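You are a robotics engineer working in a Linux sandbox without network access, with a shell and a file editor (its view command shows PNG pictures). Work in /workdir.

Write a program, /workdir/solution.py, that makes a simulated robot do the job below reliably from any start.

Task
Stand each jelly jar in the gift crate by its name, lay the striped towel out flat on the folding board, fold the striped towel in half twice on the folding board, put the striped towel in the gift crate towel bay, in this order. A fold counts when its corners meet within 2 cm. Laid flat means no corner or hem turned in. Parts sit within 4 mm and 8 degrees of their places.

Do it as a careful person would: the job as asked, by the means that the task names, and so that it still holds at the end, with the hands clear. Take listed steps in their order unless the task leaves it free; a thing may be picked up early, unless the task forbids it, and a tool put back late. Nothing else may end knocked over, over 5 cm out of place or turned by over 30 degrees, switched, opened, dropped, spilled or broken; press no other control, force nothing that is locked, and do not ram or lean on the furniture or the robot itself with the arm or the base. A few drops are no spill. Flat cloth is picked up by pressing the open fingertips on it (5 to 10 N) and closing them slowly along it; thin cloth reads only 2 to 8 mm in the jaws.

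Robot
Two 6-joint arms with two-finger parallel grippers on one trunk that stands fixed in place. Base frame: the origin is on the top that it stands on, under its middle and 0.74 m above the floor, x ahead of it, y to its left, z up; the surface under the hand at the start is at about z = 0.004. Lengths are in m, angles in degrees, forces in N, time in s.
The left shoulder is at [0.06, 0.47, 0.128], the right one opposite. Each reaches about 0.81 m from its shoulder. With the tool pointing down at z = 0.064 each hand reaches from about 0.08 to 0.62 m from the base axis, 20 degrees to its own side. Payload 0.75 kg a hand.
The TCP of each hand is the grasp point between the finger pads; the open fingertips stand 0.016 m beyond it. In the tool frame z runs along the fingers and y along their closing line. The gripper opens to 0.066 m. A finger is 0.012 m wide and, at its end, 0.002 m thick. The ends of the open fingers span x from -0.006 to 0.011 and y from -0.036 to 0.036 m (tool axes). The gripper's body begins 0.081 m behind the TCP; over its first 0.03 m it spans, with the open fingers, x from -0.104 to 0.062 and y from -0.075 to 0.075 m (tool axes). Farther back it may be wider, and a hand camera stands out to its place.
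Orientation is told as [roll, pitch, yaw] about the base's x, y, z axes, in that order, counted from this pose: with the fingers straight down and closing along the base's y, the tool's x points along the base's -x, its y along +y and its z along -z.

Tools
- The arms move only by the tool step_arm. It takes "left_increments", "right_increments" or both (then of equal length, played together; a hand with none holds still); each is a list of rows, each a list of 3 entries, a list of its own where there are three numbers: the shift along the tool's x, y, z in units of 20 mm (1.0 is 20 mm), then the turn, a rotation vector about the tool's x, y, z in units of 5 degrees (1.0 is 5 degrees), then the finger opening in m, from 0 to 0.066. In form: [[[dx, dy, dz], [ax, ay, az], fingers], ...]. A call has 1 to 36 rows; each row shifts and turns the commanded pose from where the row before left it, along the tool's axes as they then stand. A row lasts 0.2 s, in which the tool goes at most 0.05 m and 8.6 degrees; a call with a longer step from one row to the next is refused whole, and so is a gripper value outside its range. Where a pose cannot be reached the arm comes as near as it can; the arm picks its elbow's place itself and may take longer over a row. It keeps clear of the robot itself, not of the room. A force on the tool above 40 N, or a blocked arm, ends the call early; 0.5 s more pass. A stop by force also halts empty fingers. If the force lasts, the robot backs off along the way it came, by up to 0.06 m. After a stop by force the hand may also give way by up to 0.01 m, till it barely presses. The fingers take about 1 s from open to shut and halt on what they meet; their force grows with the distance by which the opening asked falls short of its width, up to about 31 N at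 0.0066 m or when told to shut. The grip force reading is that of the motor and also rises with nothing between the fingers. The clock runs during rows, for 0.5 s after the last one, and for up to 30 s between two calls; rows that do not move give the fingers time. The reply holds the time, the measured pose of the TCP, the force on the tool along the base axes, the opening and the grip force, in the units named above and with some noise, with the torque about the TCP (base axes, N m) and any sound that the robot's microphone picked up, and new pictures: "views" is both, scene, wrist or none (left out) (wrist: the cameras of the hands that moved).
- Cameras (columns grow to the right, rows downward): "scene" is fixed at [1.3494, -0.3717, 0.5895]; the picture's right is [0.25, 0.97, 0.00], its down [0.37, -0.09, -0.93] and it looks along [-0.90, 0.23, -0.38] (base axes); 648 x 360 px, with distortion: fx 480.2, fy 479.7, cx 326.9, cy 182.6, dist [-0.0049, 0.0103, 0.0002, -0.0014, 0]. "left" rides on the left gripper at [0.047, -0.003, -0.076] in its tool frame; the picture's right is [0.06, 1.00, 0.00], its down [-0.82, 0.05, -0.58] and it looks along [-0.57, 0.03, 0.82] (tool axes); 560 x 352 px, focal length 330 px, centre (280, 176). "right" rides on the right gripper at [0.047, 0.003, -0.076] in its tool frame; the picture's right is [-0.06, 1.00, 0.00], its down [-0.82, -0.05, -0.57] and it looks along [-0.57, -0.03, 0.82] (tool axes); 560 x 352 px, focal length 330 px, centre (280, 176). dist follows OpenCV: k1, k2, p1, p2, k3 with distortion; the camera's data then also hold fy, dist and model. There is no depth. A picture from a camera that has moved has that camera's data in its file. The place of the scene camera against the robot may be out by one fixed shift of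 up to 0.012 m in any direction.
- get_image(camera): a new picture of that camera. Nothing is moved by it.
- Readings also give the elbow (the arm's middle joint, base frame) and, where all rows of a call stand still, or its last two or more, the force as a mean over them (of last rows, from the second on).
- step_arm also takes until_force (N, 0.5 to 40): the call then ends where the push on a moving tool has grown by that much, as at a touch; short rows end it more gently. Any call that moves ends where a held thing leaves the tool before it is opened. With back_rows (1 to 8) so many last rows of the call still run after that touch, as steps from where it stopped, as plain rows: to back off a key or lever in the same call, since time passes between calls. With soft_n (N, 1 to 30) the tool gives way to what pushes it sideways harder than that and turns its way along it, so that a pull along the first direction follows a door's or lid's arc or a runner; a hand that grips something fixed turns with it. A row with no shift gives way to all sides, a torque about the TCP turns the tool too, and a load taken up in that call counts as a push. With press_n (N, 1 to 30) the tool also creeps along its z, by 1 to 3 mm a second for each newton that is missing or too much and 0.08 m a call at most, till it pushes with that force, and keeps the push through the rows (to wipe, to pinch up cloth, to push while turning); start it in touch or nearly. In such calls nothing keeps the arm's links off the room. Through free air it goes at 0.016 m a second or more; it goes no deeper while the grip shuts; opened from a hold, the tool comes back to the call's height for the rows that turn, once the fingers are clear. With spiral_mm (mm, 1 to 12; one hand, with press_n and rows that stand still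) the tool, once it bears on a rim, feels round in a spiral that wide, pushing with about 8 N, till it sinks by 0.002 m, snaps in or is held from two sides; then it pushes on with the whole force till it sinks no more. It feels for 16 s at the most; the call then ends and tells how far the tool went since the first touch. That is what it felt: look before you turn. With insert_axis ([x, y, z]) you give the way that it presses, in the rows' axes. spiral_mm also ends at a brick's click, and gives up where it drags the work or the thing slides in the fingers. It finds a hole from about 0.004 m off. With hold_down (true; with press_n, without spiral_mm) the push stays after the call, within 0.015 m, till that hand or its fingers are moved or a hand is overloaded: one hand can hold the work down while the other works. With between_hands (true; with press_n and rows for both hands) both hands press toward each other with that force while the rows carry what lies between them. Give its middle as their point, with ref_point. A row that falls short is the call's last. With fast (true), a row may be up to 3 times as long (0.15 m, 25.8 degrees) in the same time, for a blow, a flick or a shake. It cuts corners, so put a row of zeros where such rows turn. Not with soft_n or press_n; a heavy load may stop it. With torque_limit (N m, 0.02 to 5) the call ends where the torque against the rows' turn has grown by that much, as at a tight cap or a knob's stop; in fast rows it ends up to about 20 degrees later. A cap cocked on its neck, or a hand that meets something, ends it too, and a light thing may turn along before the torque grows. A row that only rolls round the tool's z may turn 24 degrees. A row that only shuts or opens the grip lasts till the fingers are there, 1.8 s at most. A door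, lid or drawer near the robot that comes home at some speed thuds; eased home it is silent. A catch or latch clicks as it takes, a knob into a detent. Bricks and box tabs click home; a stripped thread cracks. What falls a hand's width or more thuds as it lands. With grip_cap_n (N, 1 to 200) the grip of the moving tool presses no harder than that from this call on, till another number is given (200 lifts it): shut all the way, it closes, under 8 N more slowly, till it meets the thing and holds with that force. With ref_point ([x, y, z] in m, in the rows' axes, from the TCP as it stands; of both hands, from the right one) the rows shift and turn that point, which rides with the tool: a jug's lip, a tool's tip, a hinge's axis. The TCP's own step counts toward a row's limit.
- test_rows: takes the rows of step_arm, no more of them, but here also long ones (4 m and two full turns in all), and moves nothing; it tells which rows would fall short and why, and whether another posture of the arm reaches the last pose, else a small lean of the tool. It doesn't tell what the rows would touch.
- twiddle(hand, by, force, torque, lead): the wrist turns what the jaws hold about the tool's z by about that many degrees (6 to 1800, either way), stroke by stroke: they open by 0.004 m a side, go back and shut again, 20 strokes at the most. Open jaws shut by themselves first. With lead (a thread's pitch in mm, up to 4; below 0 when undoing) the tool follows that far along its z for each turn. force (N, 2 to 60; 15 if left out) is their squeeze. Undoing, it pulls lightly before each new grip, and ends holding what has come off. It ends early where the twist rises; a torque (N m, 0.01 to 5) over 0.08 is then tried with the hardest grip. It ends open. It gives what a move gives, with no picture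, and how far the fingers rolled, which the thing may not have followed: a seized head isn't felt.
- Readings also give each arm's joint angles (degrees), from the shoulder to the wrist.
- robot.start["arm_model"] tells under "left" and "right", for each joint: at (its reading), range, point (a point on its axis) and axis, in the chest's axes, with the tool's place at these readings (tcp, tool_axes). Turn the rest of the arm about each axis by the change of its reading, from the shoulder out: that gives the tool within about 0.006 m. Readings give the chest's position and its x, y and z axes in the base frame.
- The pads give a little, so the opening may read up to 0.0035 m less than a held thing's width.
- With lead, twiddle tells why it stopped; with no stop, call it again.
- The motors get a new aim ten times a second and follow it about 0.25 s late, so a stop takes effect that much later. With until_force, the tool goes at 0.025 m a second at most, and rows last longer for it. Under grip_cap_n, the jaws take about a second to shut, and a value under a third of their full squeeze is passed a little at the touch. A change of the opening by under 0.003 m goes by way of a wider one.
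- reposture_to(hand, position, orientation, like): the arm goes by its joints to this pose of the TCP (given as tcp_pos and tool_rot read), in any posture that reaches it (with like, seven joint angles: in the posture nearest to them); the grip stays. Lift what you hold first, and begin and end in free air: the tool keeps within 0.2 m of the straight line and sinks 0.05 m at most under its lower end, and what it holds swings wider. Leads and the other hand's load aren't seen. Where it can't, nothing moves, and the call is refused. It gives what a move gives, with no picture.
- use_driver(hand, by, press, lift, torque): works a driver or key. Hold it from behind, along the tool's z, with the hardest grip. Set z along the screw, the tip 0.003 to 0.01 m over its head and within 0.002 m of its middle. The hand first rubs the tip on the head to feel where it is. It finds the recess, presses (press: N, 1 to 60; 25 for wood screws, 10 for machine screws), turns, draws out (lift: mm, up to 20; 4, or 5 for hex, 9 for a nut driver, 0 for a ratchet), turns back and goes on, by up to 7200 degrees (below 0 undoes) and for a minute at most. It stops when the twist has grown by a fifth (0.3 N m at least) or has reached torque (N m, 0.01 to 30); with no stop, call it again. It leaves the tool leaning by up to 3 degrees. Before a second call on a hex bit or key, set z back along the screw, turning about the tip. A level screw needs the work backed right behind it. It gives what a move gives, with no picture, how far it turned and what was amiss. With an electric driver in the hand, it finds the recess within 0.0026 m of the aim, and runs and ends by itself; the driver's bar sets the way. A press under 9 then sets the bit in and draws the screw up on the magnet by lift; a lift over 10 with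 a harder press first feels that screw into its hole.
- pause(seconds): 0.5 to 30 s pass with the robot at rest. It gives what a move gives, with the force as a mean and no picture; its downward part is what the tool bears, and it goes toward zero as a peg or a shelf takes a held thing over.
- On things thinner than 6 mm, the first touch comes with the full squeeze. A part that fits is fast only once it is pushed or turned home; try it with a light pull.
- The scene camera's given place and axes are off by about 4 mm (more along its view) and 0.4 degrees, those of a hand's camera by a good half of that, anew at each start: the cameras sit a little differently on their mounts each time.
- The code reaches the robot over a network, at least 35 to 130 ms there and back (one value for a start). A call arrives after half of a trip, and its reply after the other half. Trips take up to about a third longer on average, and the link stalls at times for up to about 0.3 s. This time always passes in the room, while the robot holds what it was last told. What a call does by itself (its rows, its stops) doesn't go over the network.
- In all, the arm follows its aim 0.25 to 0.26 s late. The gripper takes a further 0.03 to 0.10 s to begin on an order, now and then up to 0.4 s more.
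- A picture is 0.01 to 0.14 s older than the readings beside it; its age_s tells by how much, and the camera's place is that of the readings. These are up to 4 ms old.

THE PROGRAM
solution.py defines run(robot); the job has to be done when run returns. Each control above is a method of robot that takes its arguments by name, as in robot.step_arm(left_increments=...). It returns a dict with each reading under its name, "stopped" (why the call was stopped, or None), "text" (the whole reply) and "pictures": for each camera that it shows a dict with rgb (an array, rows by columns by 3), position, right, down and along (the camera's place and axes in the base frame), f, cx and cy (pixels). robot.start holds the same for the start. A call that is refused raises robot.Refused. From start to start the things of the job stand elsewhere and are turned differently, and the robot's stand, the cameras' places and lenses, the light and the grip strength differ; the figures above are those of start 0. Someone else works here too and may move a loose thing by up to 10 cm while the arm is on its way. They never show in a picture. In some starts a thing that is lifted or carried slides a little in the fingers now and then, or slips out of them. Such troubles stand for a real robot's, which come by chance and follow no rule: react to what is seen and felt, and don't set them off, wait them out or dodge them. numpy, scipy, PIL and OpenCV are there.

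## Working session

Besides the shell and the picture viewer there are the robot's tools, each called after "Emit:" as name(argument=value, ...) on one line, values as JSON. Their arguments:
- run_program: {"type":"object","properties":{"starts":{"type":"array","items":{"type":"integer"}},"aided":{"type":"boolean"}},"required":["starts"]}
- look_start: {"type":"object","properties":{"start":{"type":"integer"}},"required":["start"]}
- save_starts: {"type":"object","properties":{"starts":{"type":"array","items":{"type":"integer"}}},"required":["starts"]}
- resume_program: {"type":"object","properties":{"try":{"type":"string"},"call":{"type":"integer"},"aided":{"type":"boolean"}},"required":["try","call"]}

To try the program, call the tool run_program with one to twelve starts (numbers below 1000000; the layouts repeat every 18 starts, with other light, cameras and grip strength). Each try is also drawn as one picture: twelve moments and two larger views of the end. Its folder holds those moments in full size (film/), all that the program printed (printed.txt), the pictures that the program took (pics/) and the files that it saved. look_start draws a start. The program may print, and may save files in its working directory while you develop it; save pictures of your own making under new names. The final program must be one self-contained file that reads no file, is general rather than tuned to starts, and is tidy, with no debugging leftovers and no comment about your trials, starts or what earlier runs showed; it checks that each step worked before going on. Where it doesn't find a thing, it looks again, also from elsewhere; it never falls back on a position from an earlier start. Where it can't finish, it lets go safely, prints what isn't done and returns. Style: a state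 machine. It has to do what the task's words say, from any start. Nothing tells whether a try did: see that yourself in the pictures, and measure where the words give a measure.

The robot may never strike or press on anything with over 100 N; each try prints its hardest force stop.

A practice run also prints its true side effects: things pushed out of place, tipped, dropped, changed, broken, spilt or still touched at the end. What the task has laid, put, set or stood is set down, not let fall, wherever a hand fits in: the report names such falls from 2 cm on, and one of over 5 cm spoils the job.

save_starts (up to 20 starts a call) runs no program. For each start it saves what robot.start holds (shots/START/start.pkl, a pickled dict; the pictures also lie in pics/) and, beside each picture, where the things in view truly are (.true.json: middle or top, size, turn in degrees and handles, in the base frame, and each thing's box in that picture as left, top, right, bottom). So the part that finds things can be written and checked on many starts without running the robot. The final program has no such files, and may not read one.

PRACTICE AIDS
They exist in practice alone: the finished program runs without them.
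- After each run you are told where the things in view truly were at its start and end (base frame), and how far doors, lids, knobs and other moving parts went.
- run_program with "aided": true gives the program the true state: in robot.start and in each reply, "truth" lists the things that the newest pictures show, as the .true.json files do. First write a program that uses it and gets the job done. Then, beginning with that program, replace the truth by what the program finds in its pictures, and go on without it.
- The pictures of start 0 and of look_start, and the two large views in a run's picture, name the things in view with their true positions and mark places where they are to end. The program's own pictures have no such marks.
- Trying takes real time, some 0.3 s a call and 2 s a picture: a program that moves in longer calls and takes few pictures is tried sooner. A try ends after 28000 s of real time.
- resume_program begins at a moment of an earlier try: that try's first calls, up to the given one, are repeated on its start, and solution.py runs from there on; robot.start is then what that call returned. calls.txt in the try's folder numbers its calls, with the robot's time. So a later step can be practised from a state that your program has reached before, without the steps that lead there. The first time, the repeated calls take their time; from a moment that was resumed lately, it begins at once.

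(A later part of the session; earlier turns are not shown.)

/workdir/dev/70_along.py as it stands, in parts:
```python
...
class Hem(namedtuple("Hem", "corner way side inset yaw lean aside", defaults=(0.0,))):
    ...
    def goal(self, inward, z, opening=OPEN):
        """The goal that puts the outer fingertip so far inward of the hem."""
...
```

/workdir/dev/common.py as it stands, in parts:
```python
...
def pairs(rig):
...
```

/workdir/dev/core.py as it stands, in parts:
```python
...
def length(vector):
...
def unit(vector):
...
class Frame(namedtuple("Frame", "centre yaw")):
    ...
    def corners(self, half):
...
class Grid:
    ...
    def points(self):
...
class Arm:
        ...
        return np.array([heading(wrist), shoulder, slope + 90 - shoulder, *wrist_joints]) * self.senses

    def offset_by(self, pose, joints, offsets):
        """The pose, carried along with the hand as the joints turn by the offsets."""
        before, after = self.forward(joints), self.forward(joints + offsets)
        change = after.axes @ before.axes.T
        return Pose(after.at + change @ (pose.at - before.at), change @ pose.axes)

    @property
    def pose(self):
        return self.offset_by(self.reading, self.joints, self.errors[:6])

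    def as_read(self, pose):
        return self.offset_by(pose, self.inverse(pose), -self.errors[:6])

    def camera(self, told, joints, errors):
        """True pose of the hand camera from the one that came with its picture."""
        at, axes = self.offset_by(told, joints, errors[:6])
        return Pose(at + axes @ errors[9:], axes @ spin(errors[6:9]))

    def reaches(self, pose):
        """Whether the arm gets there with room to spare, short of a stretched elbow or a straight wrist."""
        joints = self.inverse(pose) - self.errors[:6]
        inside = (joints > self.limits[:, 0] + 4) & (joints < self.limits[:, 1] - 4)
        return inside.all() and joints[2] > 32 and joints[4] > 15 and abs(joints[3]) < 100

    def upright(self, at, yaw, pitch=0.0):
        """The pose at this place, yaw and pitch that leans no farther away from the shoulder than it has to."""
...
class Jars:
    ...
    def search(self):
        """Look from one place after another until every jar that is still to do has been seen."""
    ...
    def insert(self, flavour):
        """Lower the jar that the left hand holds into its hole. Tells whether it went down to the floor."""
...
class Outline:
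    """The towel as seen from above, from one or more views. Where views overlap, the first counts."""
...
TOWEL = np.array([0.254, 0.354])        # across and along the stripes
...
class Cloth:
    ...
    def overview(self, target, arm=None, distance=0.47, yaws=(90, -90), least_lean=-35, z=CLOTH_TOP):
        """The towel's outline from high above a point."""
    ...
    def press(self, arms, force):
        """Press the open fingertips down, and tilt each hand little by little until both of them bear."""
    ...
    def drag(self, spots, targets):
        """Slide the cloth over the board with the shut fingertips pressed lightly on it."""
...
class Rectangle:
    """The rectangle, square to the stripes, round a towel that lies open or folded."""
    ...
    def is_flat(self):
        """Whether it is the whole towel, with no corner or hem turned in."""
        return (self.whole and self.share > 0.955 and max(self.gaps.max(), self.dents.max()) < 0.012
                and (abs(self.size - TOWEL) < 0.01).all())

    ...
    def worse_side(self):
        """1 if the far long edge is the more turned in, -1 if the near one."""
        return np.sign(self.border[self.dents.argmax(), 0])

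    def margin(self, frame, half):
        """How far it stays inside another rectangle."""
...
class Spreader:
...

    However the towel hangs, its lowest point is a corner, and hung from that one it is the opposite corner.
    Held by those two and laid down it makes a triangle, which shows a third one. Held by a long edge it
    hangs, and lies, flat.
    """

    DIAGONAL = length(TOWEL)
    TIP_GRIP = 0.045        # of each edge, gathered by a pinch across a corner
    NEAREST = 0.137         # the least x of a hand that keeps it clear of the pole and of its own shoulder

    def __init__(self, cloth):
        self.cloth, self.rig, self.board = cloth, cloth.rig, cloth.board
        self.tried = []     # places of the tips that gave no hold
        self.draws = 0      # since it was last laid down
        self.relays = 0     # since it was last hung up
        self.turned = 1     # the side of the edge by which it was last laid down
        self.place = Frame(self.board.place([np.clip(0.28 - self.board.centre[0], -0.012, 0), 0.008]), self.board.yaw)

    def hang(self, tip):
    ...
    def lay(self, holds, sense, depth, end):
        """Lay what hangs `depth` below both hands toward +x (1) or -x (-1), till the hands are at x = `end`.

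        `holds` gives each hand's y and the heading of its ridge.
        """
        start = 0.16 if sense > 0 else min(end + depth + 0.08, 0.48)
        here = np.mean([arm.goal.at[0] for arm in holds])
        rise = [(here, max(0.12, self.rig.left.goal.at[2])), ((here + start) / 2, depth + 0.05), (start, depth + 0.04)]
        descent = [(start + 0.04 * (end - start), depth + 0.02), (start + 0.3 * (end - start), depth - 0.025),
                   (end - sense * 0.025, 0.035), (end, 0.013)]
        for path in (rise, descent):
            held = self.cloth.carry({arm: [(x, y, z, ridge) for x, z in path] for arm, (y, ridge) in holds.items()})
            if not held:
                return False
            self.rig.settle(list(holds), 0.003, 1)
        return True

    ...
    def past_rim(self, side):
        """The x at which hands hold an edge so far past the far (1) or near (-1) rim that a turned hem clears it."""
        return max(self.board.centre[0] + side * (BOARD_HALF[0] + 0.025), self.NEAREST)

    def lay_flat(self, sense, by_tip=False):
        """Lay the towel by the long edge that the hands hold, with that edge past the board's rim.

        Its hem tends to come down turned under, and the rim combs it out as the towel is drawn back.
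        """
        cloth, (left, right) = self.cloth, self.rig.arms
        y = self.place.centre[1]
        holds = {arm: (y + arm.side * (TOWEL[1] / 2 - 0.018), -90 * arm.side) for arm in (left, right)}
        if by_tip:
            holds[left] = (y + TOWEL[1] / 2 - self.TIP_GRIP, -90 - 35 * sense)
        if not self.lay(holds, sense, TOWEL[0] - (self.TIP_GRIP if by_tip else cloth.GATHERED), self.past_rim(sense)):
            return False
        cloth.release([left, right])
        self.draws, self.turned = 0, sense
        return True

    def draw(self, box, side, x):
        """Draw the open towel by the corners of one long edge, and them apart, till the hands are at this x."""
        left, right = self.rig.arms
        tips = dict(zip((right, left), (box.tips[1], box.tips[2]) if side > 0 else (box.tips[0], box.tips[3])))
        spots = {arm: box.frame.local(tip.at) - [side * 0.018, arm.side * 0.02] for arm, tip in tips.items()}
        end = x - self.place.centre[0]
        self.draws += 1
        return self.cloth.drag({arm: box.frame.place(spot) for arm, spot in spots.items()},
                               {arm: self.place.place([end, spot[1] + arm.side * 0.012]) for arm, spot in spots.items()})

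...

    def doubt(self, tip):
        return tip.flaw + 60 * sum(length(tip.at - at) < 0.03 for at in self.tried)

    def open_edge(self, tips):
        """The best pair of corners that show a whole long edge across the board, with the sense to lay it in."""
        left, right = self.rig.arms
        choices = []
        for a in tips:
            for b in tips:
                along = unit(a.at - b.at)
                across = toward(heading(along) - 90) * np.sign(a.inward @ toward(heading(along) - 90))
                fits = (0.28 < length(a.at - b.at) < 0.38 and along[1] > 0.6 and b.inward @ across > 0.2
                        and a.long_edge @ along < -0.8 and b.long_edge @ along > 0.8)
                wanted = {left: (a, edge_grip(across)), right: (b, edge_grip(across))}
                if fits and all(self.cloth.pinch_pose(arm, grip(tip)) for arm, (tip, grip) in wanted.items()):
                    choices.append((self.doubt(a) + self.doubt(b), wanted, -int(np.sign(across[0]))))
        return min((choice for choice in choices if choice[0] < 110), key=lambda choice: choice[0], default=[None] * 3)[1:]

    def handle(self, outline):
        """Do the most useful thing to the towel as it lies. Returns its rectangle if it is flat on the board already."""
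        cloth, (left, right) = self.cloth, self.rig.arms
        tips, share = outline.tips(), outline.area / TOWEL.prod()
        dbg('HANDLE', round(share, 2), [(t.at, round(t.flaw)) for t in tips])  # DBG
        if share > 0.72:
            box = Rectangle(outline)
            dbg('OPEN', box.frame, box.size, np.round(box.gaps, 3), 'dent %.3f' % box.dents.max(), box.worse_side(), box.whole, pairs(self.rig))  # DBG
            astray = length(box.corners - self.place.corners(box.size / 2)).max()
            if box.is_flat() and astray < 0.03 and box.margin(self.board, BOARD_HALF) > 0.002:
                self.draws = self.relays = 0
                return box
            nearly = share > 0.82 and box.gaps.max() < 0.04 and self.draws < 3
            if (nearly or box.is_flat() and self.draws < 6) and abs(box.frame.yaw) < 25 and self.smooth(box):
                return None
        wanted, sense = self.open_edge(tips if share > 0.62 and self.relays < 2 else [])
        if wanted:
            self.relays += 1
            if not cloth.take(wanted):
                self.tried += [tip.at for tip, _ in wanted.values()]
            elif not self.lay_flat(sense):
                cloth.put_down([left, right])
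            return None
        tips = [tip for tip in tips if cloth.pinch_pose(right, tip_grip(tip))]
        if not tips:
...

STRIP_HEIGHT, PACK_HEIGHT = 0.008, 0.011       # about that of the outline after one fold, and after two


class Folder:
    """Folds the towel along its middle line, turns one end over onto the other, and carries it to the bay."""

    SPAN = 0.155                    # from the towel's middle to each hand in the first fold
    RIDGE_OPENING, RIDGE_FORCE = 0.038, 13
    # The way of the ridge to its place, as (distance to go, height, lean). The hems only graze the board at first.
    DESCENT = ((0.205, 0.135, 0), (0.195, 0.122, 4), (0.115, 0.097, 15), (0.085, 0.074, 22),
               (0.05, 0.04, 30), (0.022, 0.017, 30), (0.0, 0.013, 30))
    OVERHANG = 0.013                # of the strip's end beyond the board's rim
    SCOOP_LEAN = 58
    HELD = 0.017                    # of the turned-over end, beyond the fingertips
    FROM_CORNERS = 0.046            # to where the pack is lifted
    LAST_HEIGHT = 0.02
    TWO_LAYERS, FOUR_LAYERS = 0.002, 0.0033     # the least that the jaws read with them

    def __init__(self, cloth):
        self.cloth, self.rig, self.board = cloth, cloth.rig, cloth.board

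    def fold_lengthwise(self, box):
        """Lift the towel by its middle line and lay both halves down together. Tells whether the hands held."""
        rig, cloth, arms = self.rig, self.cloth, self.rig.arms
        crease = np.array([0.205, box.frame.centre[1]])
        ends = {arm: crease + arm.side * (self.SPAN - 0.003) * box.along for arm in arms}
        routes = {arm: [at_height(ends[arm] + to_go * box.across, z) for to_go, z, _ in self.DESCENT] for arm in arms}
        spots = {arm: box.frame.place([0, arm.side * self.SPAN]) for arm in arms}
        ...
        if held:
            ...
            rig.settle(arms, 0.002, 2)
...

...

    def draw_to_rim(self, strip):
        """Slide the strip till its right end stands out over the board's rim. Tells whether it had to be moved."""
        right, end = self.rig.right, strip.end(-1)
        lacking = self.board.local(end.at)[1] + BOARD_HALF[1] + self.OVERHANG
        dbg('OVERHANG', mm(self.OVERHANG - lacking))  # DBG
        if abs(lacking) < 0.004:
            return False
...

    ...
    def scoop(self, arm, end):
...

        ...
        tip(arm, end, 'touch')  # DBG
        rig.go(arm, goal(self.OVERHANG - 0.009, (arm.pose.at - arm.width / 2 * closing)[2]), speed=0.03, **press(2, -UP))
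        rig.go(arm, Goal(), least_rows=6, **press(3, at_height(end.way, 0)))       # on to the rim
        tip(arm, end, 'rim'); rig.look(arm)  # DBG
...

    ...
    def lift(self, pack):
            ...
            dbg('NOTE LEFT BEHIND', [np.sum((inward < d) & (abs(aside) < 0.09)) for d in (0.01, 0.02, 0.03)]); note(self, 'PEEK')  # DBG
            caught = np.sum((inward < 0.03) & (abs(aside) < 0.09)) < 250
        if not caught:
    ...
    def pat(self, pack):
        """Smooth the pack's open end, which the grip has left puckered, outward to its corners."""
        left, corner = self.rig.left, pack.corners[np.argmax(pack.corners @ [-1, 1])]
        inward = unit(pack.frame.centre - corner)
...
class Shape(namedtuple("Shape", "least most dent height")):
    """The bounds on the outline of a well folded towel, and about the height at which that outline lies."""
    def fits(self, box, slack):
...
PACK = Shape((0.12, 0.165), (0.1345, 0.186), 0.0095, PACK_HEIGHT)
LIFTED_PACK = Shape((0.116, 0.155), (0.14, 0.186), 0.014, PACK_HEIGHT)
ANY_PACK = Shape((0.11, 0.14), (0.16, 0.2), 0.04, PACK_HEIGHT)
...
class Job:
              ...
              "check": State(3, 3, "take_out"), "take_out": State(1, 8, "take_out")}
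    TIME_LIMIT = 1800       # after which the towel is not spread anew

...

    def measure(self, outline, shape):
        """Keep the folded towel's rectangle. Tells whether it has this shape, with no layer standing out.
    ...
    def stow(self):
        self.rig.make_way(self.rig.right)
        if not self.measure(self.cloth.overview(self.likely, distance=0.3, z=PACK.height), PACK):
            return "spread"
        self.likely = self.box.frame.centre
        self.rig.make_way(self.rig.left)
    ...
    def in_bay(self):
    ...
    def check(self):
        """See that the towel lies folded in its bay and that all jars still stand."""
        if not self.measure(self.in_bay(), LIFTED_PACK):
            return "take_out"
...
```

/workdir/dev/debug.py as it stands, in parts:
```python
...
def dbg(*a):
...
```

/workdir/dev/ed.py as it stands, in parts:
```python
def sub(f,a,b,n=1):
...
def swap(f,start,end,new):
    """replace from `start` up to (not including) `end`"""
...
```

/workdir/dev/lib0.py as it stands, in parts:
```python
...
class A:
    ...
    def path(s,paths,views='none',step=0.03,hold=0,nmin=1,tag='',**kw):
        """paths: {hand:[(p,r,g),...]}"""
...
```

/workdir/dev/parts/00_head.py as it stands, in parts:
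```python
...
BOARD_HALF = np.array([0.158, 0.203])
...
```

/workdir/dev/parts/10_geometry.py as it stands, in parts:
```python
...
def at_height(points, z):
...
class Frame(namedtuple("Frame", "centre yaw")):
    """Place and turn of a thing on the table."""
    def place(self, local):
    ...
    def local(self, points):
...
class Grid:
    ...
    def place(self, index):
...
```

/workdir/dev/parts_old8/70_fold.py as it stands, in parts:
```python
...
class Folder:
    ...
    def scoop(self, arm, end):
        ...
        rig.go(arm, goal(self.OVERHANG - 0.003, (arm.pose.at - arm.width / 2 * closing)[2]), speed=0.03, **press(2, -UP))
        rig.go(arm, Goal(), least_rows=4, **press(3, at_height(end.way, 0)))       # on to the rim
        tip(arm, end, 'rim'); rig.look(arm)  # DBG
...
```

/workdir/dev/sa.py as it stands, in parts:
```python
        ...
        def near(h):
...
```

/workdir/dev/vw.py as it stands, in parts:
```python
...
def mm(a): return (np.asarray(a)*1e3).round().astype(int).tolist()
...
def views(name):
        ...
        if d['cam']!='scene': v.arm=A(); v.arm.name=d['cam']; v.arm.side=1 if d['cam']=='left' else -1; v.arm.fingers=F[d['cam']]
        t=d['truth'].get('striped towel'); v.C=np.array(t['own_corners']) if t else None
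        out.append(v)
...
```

View /workdir/tmp/m.png

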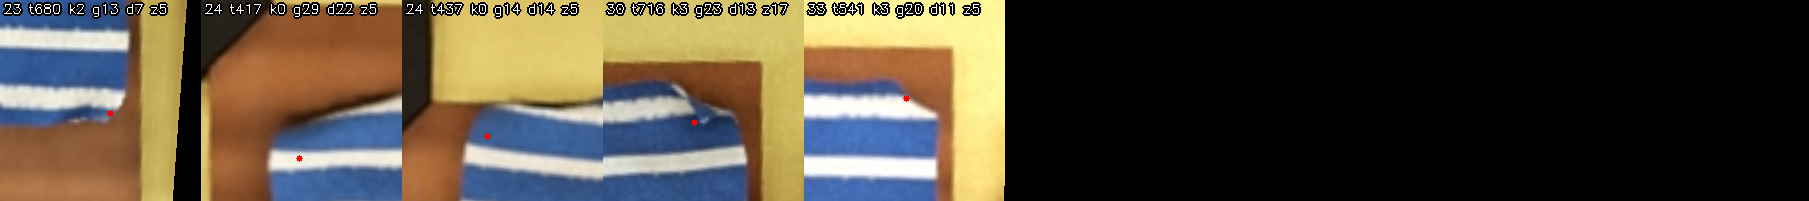

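```bash
cd /workdir/dev; ./sp.sh 76 "18 23 24 30 33 32" | cut -c1-130
```

```text
== 18
spre 190 sh0.21 hang0.26 str(stop 0.302) apex14
spre 295 sh0.79 OPEN c415,-66 yaw-3 sz232,335 gaps12,21,23,28 dent34 side1 
spre 339 sh0.79 OPEN c226,-90 yaw0 sz205,353 gaps4,5,16,3 dent16 side1 
spre 377 sh0.77 OPEN c409,-84 yaw-3 sz210,351 gaps6,7,19,7 dent19 side1  hang0.33 str(None 0.355) apex8
spre 496 sh0.82 OPEN c235,-116 yaw0 sz241,345 gaps16,14,22,12 dent25 side-1 
spre 518 sh1.0 OPEN c290,-90 yaw0 sz253,353 gaps4,3,22,4 dent11 side1 
spre 540 sh0.99 OPEN c238,-88 yaw0 sz251,354 gaps4,3,26,3 dent13 side1 
spre 565 sh0.97 OPEN c400,-79 yaw-5 sz249,353 gaps1,2,24,6 dent21 side1 
spre 606 sh0.85 OPEN c228,-86 yaw3 sz223,353 gaps6,4,3,11 dent15 side-1 
spre 629 sh0.95 OPEN c278,-92 yaw0 sz248,354 gaps7,3,1,13 dent15 side-1 
spre 652 sh0.93 OPEN c232,-77 yaw1 sz244,354 gaps10,3,2,10 dent14 side-1 
spre 674 sh1.0 OPEN c293,-83 yaw0 sz252,354 gaps1,2,1,2 dent2 side-1 
fold 683
== 23
spre 171 sh0.2 hang0.29 str(None 0.355) apex10
spre 279 sh0.65
spre 321 sh0.56 hang0.36 str(None 0.355) apex8
spre 433 sh0.37 hangNone
spre 461 sh0.37 hang0.37 str(None 0.355) apex8
spre 561 sh0.75 OPEN c233,-210 yaw0 sz214,349 gaps26,2,33,15 dent24 side-1 
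spre 604 sh0.86 OPEN c416,-167 yaw0 sz224,352 gaps2,4,4,5 dent14 side1 
spre 631 sh0.98 OPEN c312,-175 yaw0 sz249,353 gaps3,3,14,6 dent8 side1 
spre 651 sh0.99 OPEN c395,-187 yaw-1 sz254,352 gaps2,4,12,6 dent8 side1 
spre 673 sh0.98 OPEN c298,-176 yaw0 sz250,354 gaps2,1,12,3 dent7 side1 
spre 712 sh0.87 OPEN c241,-186 yaw3 sz222,356 gaps4,2,9,6 dent11 side-1 
spre 735 sh1.0 OPEN c297,-177 yaw1 sz252,354 gaps0,2,7,1 dent7 side1 
spre 757
== 24
spre 189 sh0.2 hang0.38 str(None 0.355) apex15
spre 290 sh0.53 hang0.35 str(None 0.355) apex61
spre 387 sh0.84 OPEN c220,-213 yaw-7 sz232,346 gaps38,10,8,5 dent34 side-1 
spre 409 sh0.97 OPEN c255,-186 yaw2 sz248,354 gaps29,5,4,2 dent23 side-1 
spre 430 sh0.96 OPEN c225,-179 yaw-4 sz247,354 gaps14,4,8,5 dent14 side-1 
spre 452 sh0.97 OPEN c224,-178 yaw-4 sz248,354 gaps17,4,8,3 dent16 side-1 
spre 493 sh0.82 OPEN c354,-185 yaw3 sz222,349 gaps24,25,13,5 dent16 side-1 
spre 534 sh0.88 OPEN c227,-196 yaw0 sz233,352 gaps7,5,5,14 dent14 side-1 
spre 558 sh0.88 OPEN c216,-173 yaw0 sz232,354 gaps1,5,3,20 dent20 side-1 
spre 578 sh0.93 OPEN c250,-182 yaw1 sz245,354 gaps17,5,1,19 dent20 side-1 
spre 599 sh0.92 OPEN c221,-172 yaw0 sz238,354 gaps11,5,3,4 dent10 side-1  hang0.39 str(None 0.355) apex52
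spre 697 sh0.84 OPEN c235,-207 yaw1 sz225,347 gaps1,12,17,6 dent15 side-1 
spre 718 sh0.87 OPEN c222,-179 yaw-3 sz227,353 gaps1,6,20,10 dent13 side1 
spre 741
== 30
spre 226 sh0.22 hang0.29 str(stop 0.230)
spre 304 sh0.25 hang0.31 str(None 0.355) apex73
spre 416 sh0.37 hang0.35 str(None 0.355) apex61
spre 532 sh0.66 hang0.37 str(None 0.355) apex5
spre 643 sh0.77 OPEN c224,-52 yaw0 sz214,344 gaps6,17,11,7 dent15 side-1 
spre 684 sh0.86 OPEN c403,-38 yaw2 sz223,349 gaps6,1,2,30 dent32 side1 
spre 709 sh0.98 OPEN c298,-24 yaw3 sz249,354 gaps4,2,3,24 dent14 side-1 
spre 730 sh0.98 OPEN c233,-26 yaw4 sz248,354 gaps3,1,2,22 dent14 side-1 
spre 753
== 33
spre 140 sh0.24 hang0.26 str(None 0.355)
spre 209 sh0.36 hang0.39 str(None 0.355) apex6
spre 318 sh0.94 OPEN c230,-143 yaw0 sz247,349 gaps16,6,7,5 dent12 side-1 
spre 342 sh0.98 OPEN c298,-141 yaw1 sz250,354 gaps9,2,1,5 dent7 side-1 
fold 349
spre 401 sh0.5 hang0.37 str(None 0.355) apex8
spre 506 sh0.87 OPEN c403,-152 yaw2 sz244,347 gaps9,29,12,22 dent33 side1 
spre 534 sh0.99 OPEN c301,-129 yaw0 sz252,354 gaps3,4,7,22 dent12 side-1 
spre 556 sh0.98 OPEN c236,-121 yaw2 sz249,353 gaps3,3,6,22 dent13 side-1 
spre 579 sh0.99 OPEN c300,-134 yaw0 sz251,354 gaps3,1,6,5 dent6 side-1 
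fold 586
spre 634 sh0.5 hang0.32 str(None 0.355) apexNone
spre 717 sh0.75 OPEN c397,-122 yaw20 sz234,368 gaps9,93,8,46 dent69 side1 
spre 761
== 32
spre 148 sh0.25 hang0.37 str(None 0.355) apex6
spre 257 sh0.86 OPEN c402,-156 yaw1 sz246,316 gaps3,10,4,1 dent7 side1 
spre 285 sh0.89 OPEN c300,-130 yaw-2 sz250,318 gaps2,7,3,1 dent7 side1 
spre 305 sh0.89 OPEN c386,-140 yaw0 sz252,317 gaps3,3,2,3 dent4 side1 
spre 330 sh0.9 OPEN c295,-130 yaw-1 sz253,319 gaps3,3,3,1 dent3 side1 
spre 369 sh0.8 OPEN c407,-148 yaw0 sz245,317 gaps2,5,23,2 dent30 side1 
spre 411 sh0.85 OPEN c210,-162 yaw3 sz244,318 gaps6,6,3,16 dent16 side-1 
spre 435 sh0.88 OPEN c291,-146 yaw1 sz249,321 gaps6,2,2,12 dent12 side-1 
spre 457 sh0.89 OPEN c245,-136 yaw0 sz250,319 gaps2,3,2,4 dent3 side-1 
spre 480 sh0.9 OPEN c293,-140 yaw0 sz252,320 gaps2,3,3,2 dent3 side1  hang0.30 str(None 0.355) apex7
spre 594 sh0.77 OPEN c229,-154 yaw2 sz227,354 gaps19,12,23,21 dent34 side-1 
spre 635 uble(f"the {self.name} camera finds no view of {np.round(target, 2)}") <run_path>.Trouble: the right camera finds no view
spre 698 sh0.2 hang0.26
spre 754
```

```bash
cd /workdir/dev; grep -n "HELD =" parts_old8/70_fold.py; python - <<'E'
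import glob,re,numpy as np
for f in sorted(glob.glob('/workdir/runs/07[3-6]*/dbg.txt')):
    rim=shut=C0=None
    for l in open(f):
        if l.startswith('NOTE tip rim'): rim=l.split()[4]
        if l.startswith('NOTE tip shut'): shut=l.split()[4]
        if l.startswith('NOTE SCOOPED'): C0=np.array(eval(l.split(' C ')[1].split()[0]))
        if l.startswith('SIGHT'): sight=l.split()[1]
        if l.startswith('RESULT (0.12, 0.165)') and C0 is not None:
            d={k:np.array(eval(v)) for k,v in re.findall(r'(\d-\d) (\[.*?\])',l)}
            P={0:np.zeros(3)}; P[1]=-d['0-1']; P[3]=-d['0-3']; P[2]=P[1]-d['1-2']
            up=np.argsort(C0[:,1])[:2]; lo=np.argsort(C0[:,1])[2:]
            m=np.mean([P[k] for k in up],0)-np.mean([P[k] for k in lo],0)
            print(f.split('/')[3],'rim',rim,'shut',shut,'upper-lower',m.round(),l.split('spread')[1].split()[0],re.search(r"size.*'dent', \d+",l)[0]); C0=None
E
```

```text
16:    HELD = 0.013                    # of the turned-over end, beyond the fingertips
076_start18 rim 2.4 shut 16.2 upper-lower [ 5. -4.  3.] 12 size', [132, 174], 'gaps', [4, 1, 1, 2], 'dent', 7
076_start20 rim -1.8 shut 11.1 upper-lower [ 2. -4.  6.] 21 size', [131, 178], 'gaps', [2, 4, 9, 4], 'dent', 8
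076_start20 rim 1.1 shut 14.5 upper-lower [-6. -5.  4.] 10 size', [131, 177], 'gaps', [4, 2, 4, 4], 'dent', 4
076_start25 rim 2.5 shut 14.3 upper-lower [-6. -2.  9.] 23 size', [132, 175], 'gaps', [1, 2, 9, 3], 'dent', 8
076_start27 rim -1.7 shut 9.5 upper-lower [  6. -11.   4.] 24 size', [133, 176], 'gaps', [1, 4, 9, 4], 'dent', 6
076_start27 rim -1.1 shut 11.5 upper-lower [-6. -6.  6.] 14 size', [134, 179], 'gaps', [6, 8, 6, 7], 'dent', 8
076_start35 rim -1.1 shut 11.0 upper-lower [30.  4.  4.] 74 size', [135, 178], 'gaps', [5, 6, 12, 6], 'dent', 11
```

```bash
cd /workdir/dev; cat > /tmp/c.py <<E
import sys; sys.path.insert(0,'/workdir/dev')
from vw import *
from multiprocessing import Pool
import os
def notch(box):
    corner=box.corners[np.argmax(box.corners@[-1,1])]
    tip=box.outline.points[(box.outline.points@unit(corner-box.frame.centre)).argmax()]
    out=[]
    for r in (0.05,0.06,0.07):
        border=box.outline.border()[0]; near=np.float32(1000*border[length(border-tip)<r])
        inner=np.float32(1000*box.outline.points[length(box.outline.points-tip)<r])
        hull=cv2.convexHull(inner)
        sel=near[length(near/1000-tip)<r-0.012]
        out.append(max(cv2.pointPolygonTest(hull,tuple(map(float,p)),True) for p in sel))
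    return np.round(out,1), length(tip-corner)*1e3
def f(n):
    try: V=views(n)
    except Exception as e: return []
    out=[]
    for i,v in enumerate(V):
        if 'in_bay' in v.where and v.C is not None:
            t=v.d['truth']['striped towel']; o=Outline([v],np.array(t['centre'][:2]),0.2,z=0.011)
            if o.area<0.012: continue
            b=Rectangle(o); sp=max(length(a-c) for a in v.C for c in v.C); s2=max(length(a[:2]-c[:2]) for a in v.C for c in v.C)
            nn,g=notch(b)
            out.append((sp,'%s p%d %s sp%d/%d size%s notch%s gap%d dent%d sh%.2f'%(n,i,v.where.split('<')[-1],sp*1e3,s2*1e3,mm(b.size),nn,g,b.dents.max()*1e3,b.share)))
    return out
N=[re.sub(r'0*(\d+)_.*start',r'\1_',os.path.basename(d)) for d in glob.glob('/workdir/runs/07*')] if (re:=__import__('re')) else 0
for r in sorted(sum(Pool(6).map(f,N),[])): print(r[1])
E
python /tmp/c.py
```

```text
76_18 p105 in_bay sp10/9 size[129, 172] notch[5.6 5.6 5.6] gap24 dent18 sh0.23
75_16 p88 in_bay sp13/10 size[134, 170] notch[10. 10. 10.] gap17 dent11 sh0.24
76_20 p81 in_bay sp19/16 size[131, 174] notch[1.5 2.5 2.9] gap25 dent20 sh0.23
76_20 p82 in_bay sp19/16 size[131, 174] notch[1.3 2.1 3.1] gap25 dent21 sh0.23
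76_18 p102 in_bay sp20/18 size[130, 170] notch[3.3 4.5 4.6] gap23 dent17 sh0.22
76_27 p72 in_bay sp22/22 size[128, 175] notch[3.3 3.8 3.8] gap13 dent12 sh0.24
76_27 p75 in_bay sp22/22 size[127, 175] notch[3.1 3.5 3.6] gap13 dent12 sh0.24
76_20 p78 in_bay sp24/17 size[130, 176] notch[1.6 2.9 6.1] gap25 dent23 sh0.23
75_1 p84 in_bay sp25/11 size[139, 168] notch[5.2 7.4 8.6] gap22 dent21 sh0.23
76_27 p69 in_bay sp29/25 size[128, 176] notch[1.9 3.7 4.4] gap16 dent16 sh0.24
76_20 p114 in_bay sp30/29 size[146, 168] notch[6.7 6.7 6.7] gap23 dent17 sh0.23
76_20 p111 in_bay sp34/34 size[144, 164] notch[6.5 6.5 6.8] gap28 dent20 sh0.22
76_25 p100 in_bay sp37/36 size[131, 182] notch[ 9.6  9.6 12. ] gap21 dent17 sh0.24
76_25 p99 in_bay sp37/36 size[131, 182] notch[ 9.9  9.9 12. ] gap21 dent17 sh0.24
75_15 p65 in_bay sp37/35 size[144, 178] notch[4.3 4.3 5.2] gap14 dent17 sh0.24
76_25 p96 in_bay sp38/37 size[129, 180] notch[12.  13.8 13.8] gap24 dent17 sh0.24
76_27 p108 in_bay sp51/48 size[132, 173] notch[10.4 10.6 11.1] gap21 dent17 sh0.23
76_27 p111 in_bay sp51/51 size[133, 174] notch[5.8 6.5 7.8] gap17 dent16 sh0.24
75_3 p91 in_bay sp254/254 size[179, 188] notch[5.6 5.6 5.7] gap11 dent57 sh0.29
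76_32 p80 in_bay sp300/299 size[325, 190] notch[ 2.5  6.1 12.6] gap137 dent83 sh0.37
```

```bash
cd /workdir/dev; cp -r parts parts_old9; python - <<'E'
from ed import *
import inspect,ed; print(inspect.getsource(ed))
F='70_fold'
sub(F,"OVERHANG = 0.013 ","OVERHANG = 0.014 ")
sub(F,"""        lacking = self.board.local(end.at)[1] + BOARD_HALF[1] + self.OVERHANG
        dbg('OVERHANG', mm(self.OVERHANG - lacking))  # DBG
        if abs(lacking) < 0.004:""","""        lacking = self.OVERHANG - self.overhang(end)
        dbg('OVERHANG', mm(self.OVERHANG - lacking))  # DBG
        if -0.005 < lacking < 0.0035:""")
sub(F,'''    def draw_to_rim(self, strip):''','''    def overhang(self, end):
        return -self.board.local(end.at)[1] - BOARD_HALF[1]

    def draw_to_rim(self, strip):''')
sub(F,"goal(self.OVERHANG - 0.009, (arm","goal(self.overhang(end) - 0.002, (arm")
sub(F,"least_rows=6, **press(3, at_height(end.way, 0)))","least_rows=4, **press(3, at_height(end.way, 0)))")
sub(F,"< 0.09)) < 250","< 0.09)) < 100")
F='60_spread'
sub(F,'''        return (self.whole and self.share > 0.955 and max(self.gaps.max(), self.dents.max()) < 0.012
                and (abs(self.size - TOWEL) < 0.01).all())''','''        gap, dent = self.gaps.max(), self.dents.max()
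        return (self.whole and self.share > 0.955 and dent < 0.012 and gap < (0.014 if dent < 0.008 else 0.012)
                and (abs(self.size - TOWEL) < 0.01).all())''')
sub(F,'''        """1 if the far long edge is the more turned in, -1 if the near one."""
        return np.sign(self.border[self.dents.argmax(), 0])
''','''        """1 if the far long edge shows a turned-in hem or corner, -1 if the near one does, 0 if neither."""
        if self.dents.max() > 0.012:
            return np.sign(self.border[self.dents.argmax(), 0])
        return np.sign(self.frame.local(self.corners[self.gaps.argmax()])[0]) * (self.gaps.max() > 0.012)

    def corner(self, way):
        """The number of the corner that lies farthest this way."""
        return np.argmax(self.corners @ way)

    def notch(self, way):
        """The depth of the outline's deepest notch near a corner, as a layer that stands out there makes one."""
        points, border = self.outline.points, self.frame.place(self.border)
        tip = points[np.argmax(points @ (self.corners[self.corner(way)] - self.frame.centre))]
        hull = ConvexHull(points[length(points - tip) < 0.07]).equations
        return -(border[length(border - tip) < 0.058] @ hull[:, :2].T + hull[:, 2]).max(axis=1).min()
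''')
sub(F,"""    NEAREST = 0.137         # the least x of a hand that keeps it clear of the pole and of its own shoulder
""","""    NEAREST = 0.137         # the least x of a hand that keeps it clear of the pole
    RIGHTMOST = -0.158      # the least y of the towel's middle that keeps a hand there clear of the right shoulder
""")
sub(F,"start = 0.16 if sense","start = 0.175 if sense")
sub(F,'''        """The x at which hands hold an edge so far past the far (1) or near (-1) rim that a turned hem clears it."""
        return max(self.board.centre[0] + side * (BOARD_HALF[0] + 0.025), self.NEAREST)
''','''        """The middle between hands that hold an edge well past the far (1) or near (-1) rim, or as far as they get."""
        x, y = self.board.centre[0] + side * (BOARD_HALF[0] + 0.025), self.place.centre[1]
        return np.array([x, y] if side > 0 else [max(x, self.NEAREST), max(y, self.RIGHTMOST)])

    def can_comb(self, side):
        return abs(self.past_rim(side)[0] - self.board.centre[0]) > BOARD_HALF[0]
''')
sub(F,"        y = self.place.centre[1]\n        holds","        x, y = self.past_rim(sense)\n        holds")
sub(F,"cloth.GATHERED), self.past_rim(sense)):","cloth.GATHERED), x):")
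swap(F,"    def draw(self, box, side, x):","    def doubt(self",'''    def draw(self, box, side, middle):
        """Draw the open towel by the corners of one long edge, and them apart, till the hands are about this middle."""
        left, right = self.rig.arms
        tips = dict(zip((right, left), (box.tips[1], box.tips[2]) if side > 0 else (box.tips[0], box.tips[3])))
        spots = {arm: box.frame.local(tip.at) - [side * 0.018, arm.side * 0.02] for arm, tip in tips.items()}
        end = Frame(middle, self.place.yaw)
        self.draws += 1
        return self.cloth.drag({arm: box.frame.place(spot) for arm, spot in spots.items()},
                               {arm: end.place([0, spot[1] + arm.side * 0.012]) for arm, spot in spots.items()})

    def smooth(self, box):
        """Take a turned-in edge out past the board's rim, or draw the towel back from there to its place.

        Tells whether it did either. The flatter the towel is, the more draws it is worth.
        """
        astray, flat = self.place.local(box.frame.centre)[0], box.is_flat()
        side = box.worse_side() or self.turned
        out = abs(astray) > 0.02 if flat else side * astray > 0.03
        if (box.share < (0.75 if out and side > 0 else 0.82) or box.gaps.max() > 0.04 or abs(box.frame.yaw) > 25
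                or self.draws >= (8 if flat else 5 if box.share > 0.94 else 3) + out):
            return False
        if out or flat:
            back = -np.sign(astray) if out else 1
            return self.draw(box, back, self.place.place([back * (box.size[0] / 2 - 0.012), 0]))
        return self.can_comb(side) and self.draw(box, side, self.past_rim(side) + [0.008 * (side > 0), 0])

''')
sub(F,"choices.append((self.doubt(a) + self.doubt(b), wanted, -int(np.sign(across[0]))))","""sense = -int(np.sign(across[0]))
                    choices.append((self.doubt(a) + self.doubt(b) + 40 * (not self.can_comb(sense)), wanted, sense))""")
swap(F,"        if share > 0.72:","        if wanted:",'''        edge_shows = share > 0.62
        if share > 0.72:
            box = Rectangle(outline)
            dbg('OPEN', box.frame, box.size, np.round(box.gaps, 3), 'dent %.3f' % box.dents.max(), box.worse_side(), box.whole, pairs(self.rig))  # DBG
            astray = length(box.corners - self.place.corners(box.size / 2)).max()
            if box.is_flat() and astray < 0.03 and box.margin(self.board, BOARD_HALF) > 0.002:
                self.draws = self.relays = 0
                return box
            edge_shows = box.size[1] > TOWEL[1] - 0.026         # or else a short hem is turned in
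            if edge_shows and self.smooth(box):
                return None
        wanted, sense = self.open_edge(tips if edge_shows and self.relays < 2 else [])
''')
F='80_job'
sub(F,"LIFTED_PACK = Shape((0.116, 0.155), (0.14, 0.186), 0.014, PACK_HEIGHT)","LIFTED_PACK = Shape((0.116, 0.16), (0.14, 0.186), 0.024, PACK_HEIGHT)")
swap(F,"    def measure(self","    def fold_lengthwise",'''    @property
    def slack(self):
        """What is let pass beyond the bounds: the more, the less time is left to fold the towel anew."""
        return np.interp(self.TIME_LIMIT - self.rig.time, [0, 400], [0.005, 0])

    def measure(self, outline, shape):
        """Keep the folded towel's rectangle. Tells whether it has this shape."""
        self.box = Rectangle(outline) if outline.area > 0.012 else None
        dbg('RESULT', shape.least, pairs(self.rig), self.box and ('| size', mm(self.box.size), 'gaps', mm(self.box.gaps), 'dent', mm(self.box.dents.max()), 'notch', mm(self.box.notch(NEAR_LEFT)), mm(self.box.notch(FAR_LEFT)), self.box.whole, self.box.frame))  # DBG
        return bool(self.box) and shape.fits(self.box, self.slack)

''')
sub(F,"""        if not self.measure(self.cloth.overview(self.likely, distance=0.3, z=PACK.height), PACK):
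            return "spread"
""","""        outline = self.cloth.overview(self.likely, distance=0.3, z=PACK.height)
        if not self.measure(outline, PACK) or self.box.gaps[self.box.corner(FAR_LEFT)] > self.CORNER_FLAW + self.slack:
            return "spread"
""")
sub(F,"if not self.measure(self.in_bay(), LIFTED_PACK):","if not self.measure(self.in_bay(), LIFTED_PACK) or self.box.notch(NEAR_LEFT) > self.CORNER_FLAW + self.slack:")
sub(F,"    TIME_LIMIT = 1800 ","    CORNER_FLAW = 0.0075    # the most that the outline may show where the four corners meet\n    TIME_LIMIT = 1800 ")
F='70_fold'
sub(F,"pack.corners[np.argmax(pack.corners @ [-1, 1])]","pack.corners[pack.corner(NEAR_LEFT)]")
sub(F,"and after two\n","and after two\nFAR_LEFT, NEAR_LEFT = (1, 1), (-1, 1)          # where the four corners meet on the board, and in the bay\n")
E
cat parts/00_head.py; grep -n "def corners" -A4 parts/10_geometry.py; cat common.py | sed -n 1,39p
```

```text
def sub(f,a,b,n=1):
    f='/workdir/dev/parts/'+f; s=open(f).read(); assert s.count(a)>=1,(f,a); open(f,'w').write(s.replace(a,b) if n==0 else s.replace(a,b,n))
def swap(f,start,end,new):
    """replace from `start` up to (not including) `end`"""
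    f='/workdir/dev/parts/'+f; s=open(f).read(); i=s.index(start); j=s.index(end,i+1) if end else len(s); open(f,'w').write(s[:i]+new+s[j:])

"""Pack the gift crate: stand the jars by their names, spread the towel, fold it twice, put it in the bay.

Lengths are in m and angles in degrees, in the base frame. A hand's pose is the true place of the
middle of its fingertips with the tool's axes; the readings are corrected by joint offsets that are
measured on the folding board at the start.
"""
from collections import Counter, namedtuple

import cv2
import numpy as np
from scipy import ndimage
from scipy.optimize import least_squares, linear_sum_assignment
from scipy.spatial.transform import Rotation

OPEN, SHUT = 0.066, 0.0
FINGERTIP = 0.016                       # beyond the TCP
BOARD_HALF = np.array([0.158, 0.203])
BOARD_TOP = 0.004
UP = np.array([0.0, 0.0, 1.0])


class Trouble(Exception):
    """A step did not work; the message says what was seen or felt."""
72:    def corners(self, half):
73-        return self.place(np.array([[-1, -1], [1, -1], [1, 1], [-1, 1]]) * half)
74-
75-
76-class Grid:
import os
START=int(os.getcwd().split('start')[-1].split('_')[0]) if 'start' in os.getcwd() else -1
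def survey(rig):
    scene=rig.look(); board=find_board(scene); views=[scene]
    L,R=rig.left,rig.right
    rig.park(L,R)
    for arm,plan in((L,[(-105,0,.35,.1),(-75,15,.35,0),(-60,0,.42,.1)]),(R,[(-15,-25,.35,0),(90,15,.35,-.05),(150,-35,.35,-.05)])):
        for yaw,lean,dist,dy in plan:
            rig.travel(arm,arm.viewpoint(at_height(board.place([0,dy]),BOARD_TOP),yaw,lean,dist)); views.append(rig.look(arm))
        if arm is L: rig.park(arm)
        arm.fingers=finger_mask(views[-3:])
    board,n=calibrate(rig,views,board)
    dbg('board',board,n)
    return board
def true_corners(rig):
    return np.array(rig.robot.truth['striped towel']['own_corners'])
def restore(rig,name):
    import glob,re
    r,s=name.split('_'); d=glob.glob('/workdir/runs/%03d_*start%s'%(int(r),s))[0]
    if os.path.exists(d+'/state.pkl'): st=_pickle.load(open(d+'/state.pkl','rb'))
    else:
        D=_pickle.load(open(d+'/dump.pkl','rb')); V=D['views']
        class W: pass
        def w(v): x=W(); x.rgb=cv2.imdecode(v['png'],1); return x
        m=re.search(r'board Frame\(centre=array\(\[(.*),(.*)\]\), yaw=np.float64\((.*?)\)',open(d+'/dbg.txt').read())
        st=dict(errors=V[-1]['errors'],fingers={n:finger_mask([w(v) for v in V if v['cam']==n][:3]) for n in('left','right')},board=([float(m[1]),float(m[2])],float(m[3])))
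    for a in rig.arms:
        a.errors=st['errors'][a.name]; a.fingers=st['fingers'][a.name]; a.goal=a.pose; a.opening=SHUT if a.width<0.02 else a.width
    _pickle.dump(st,open('state.pkl','wb'))
    return Frame(np.array(st['board'][0]),st['board'][1])
def pairs(rig):
    t=rig.robot.truth.get('striped towel')
    if not t: return ''
    C=true_corners(rig); d=lambda a,b:'%d-%d %s'%(a,b,((C[a]-C[b])*1e3).round().astype(int).tolist())
    return ' '.join(d(a,b) for a,b in((0,1),(3,2),(0,3),(1,2)))+' spread %.0f open %.2f top %.0f c0 %s'%(1e3*max(length(a-b) for a in C for b in C),t['lies_open'],1e3*t['top_z'],C[0].tolist())
def st(a): p=a.pose; return 'tilt %.2f z %.1f Fz %.1f Tx %.2f xy %s w %.1f'%(np.degrees(np.arcsin(p.axes[2,1])),p.at[2]*1e3,a.force[2],a.twist,p.at[:2].round(4),a.width*1e3)
def TRUE(rig,f):
    t=rig.robot.truth.get(f+' jelly jar'); return t and (t['centre'],t['tilt'],t['foot_top_z'])
def mm(a): return (np.asarray(a)*1e3).round().astype(int).tolist()Traceback (most recent call last):
  File "<stdin>", line 4, in <module>
  File "/workdir/dev/ed.py", line 2, in sub
    f='/workdir/dev/parts/'+f; s=open(f).read(); assert s.count(a)>=1,(f,a); open(f,'w').write(s.replace(a,b) if n==0 else s.replace(a,b,n))
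                                 ~~~~^^^
FileNotFoundError: [Errno 2] No such file or directory: '/workdir/dev/parts/70_fold'
```

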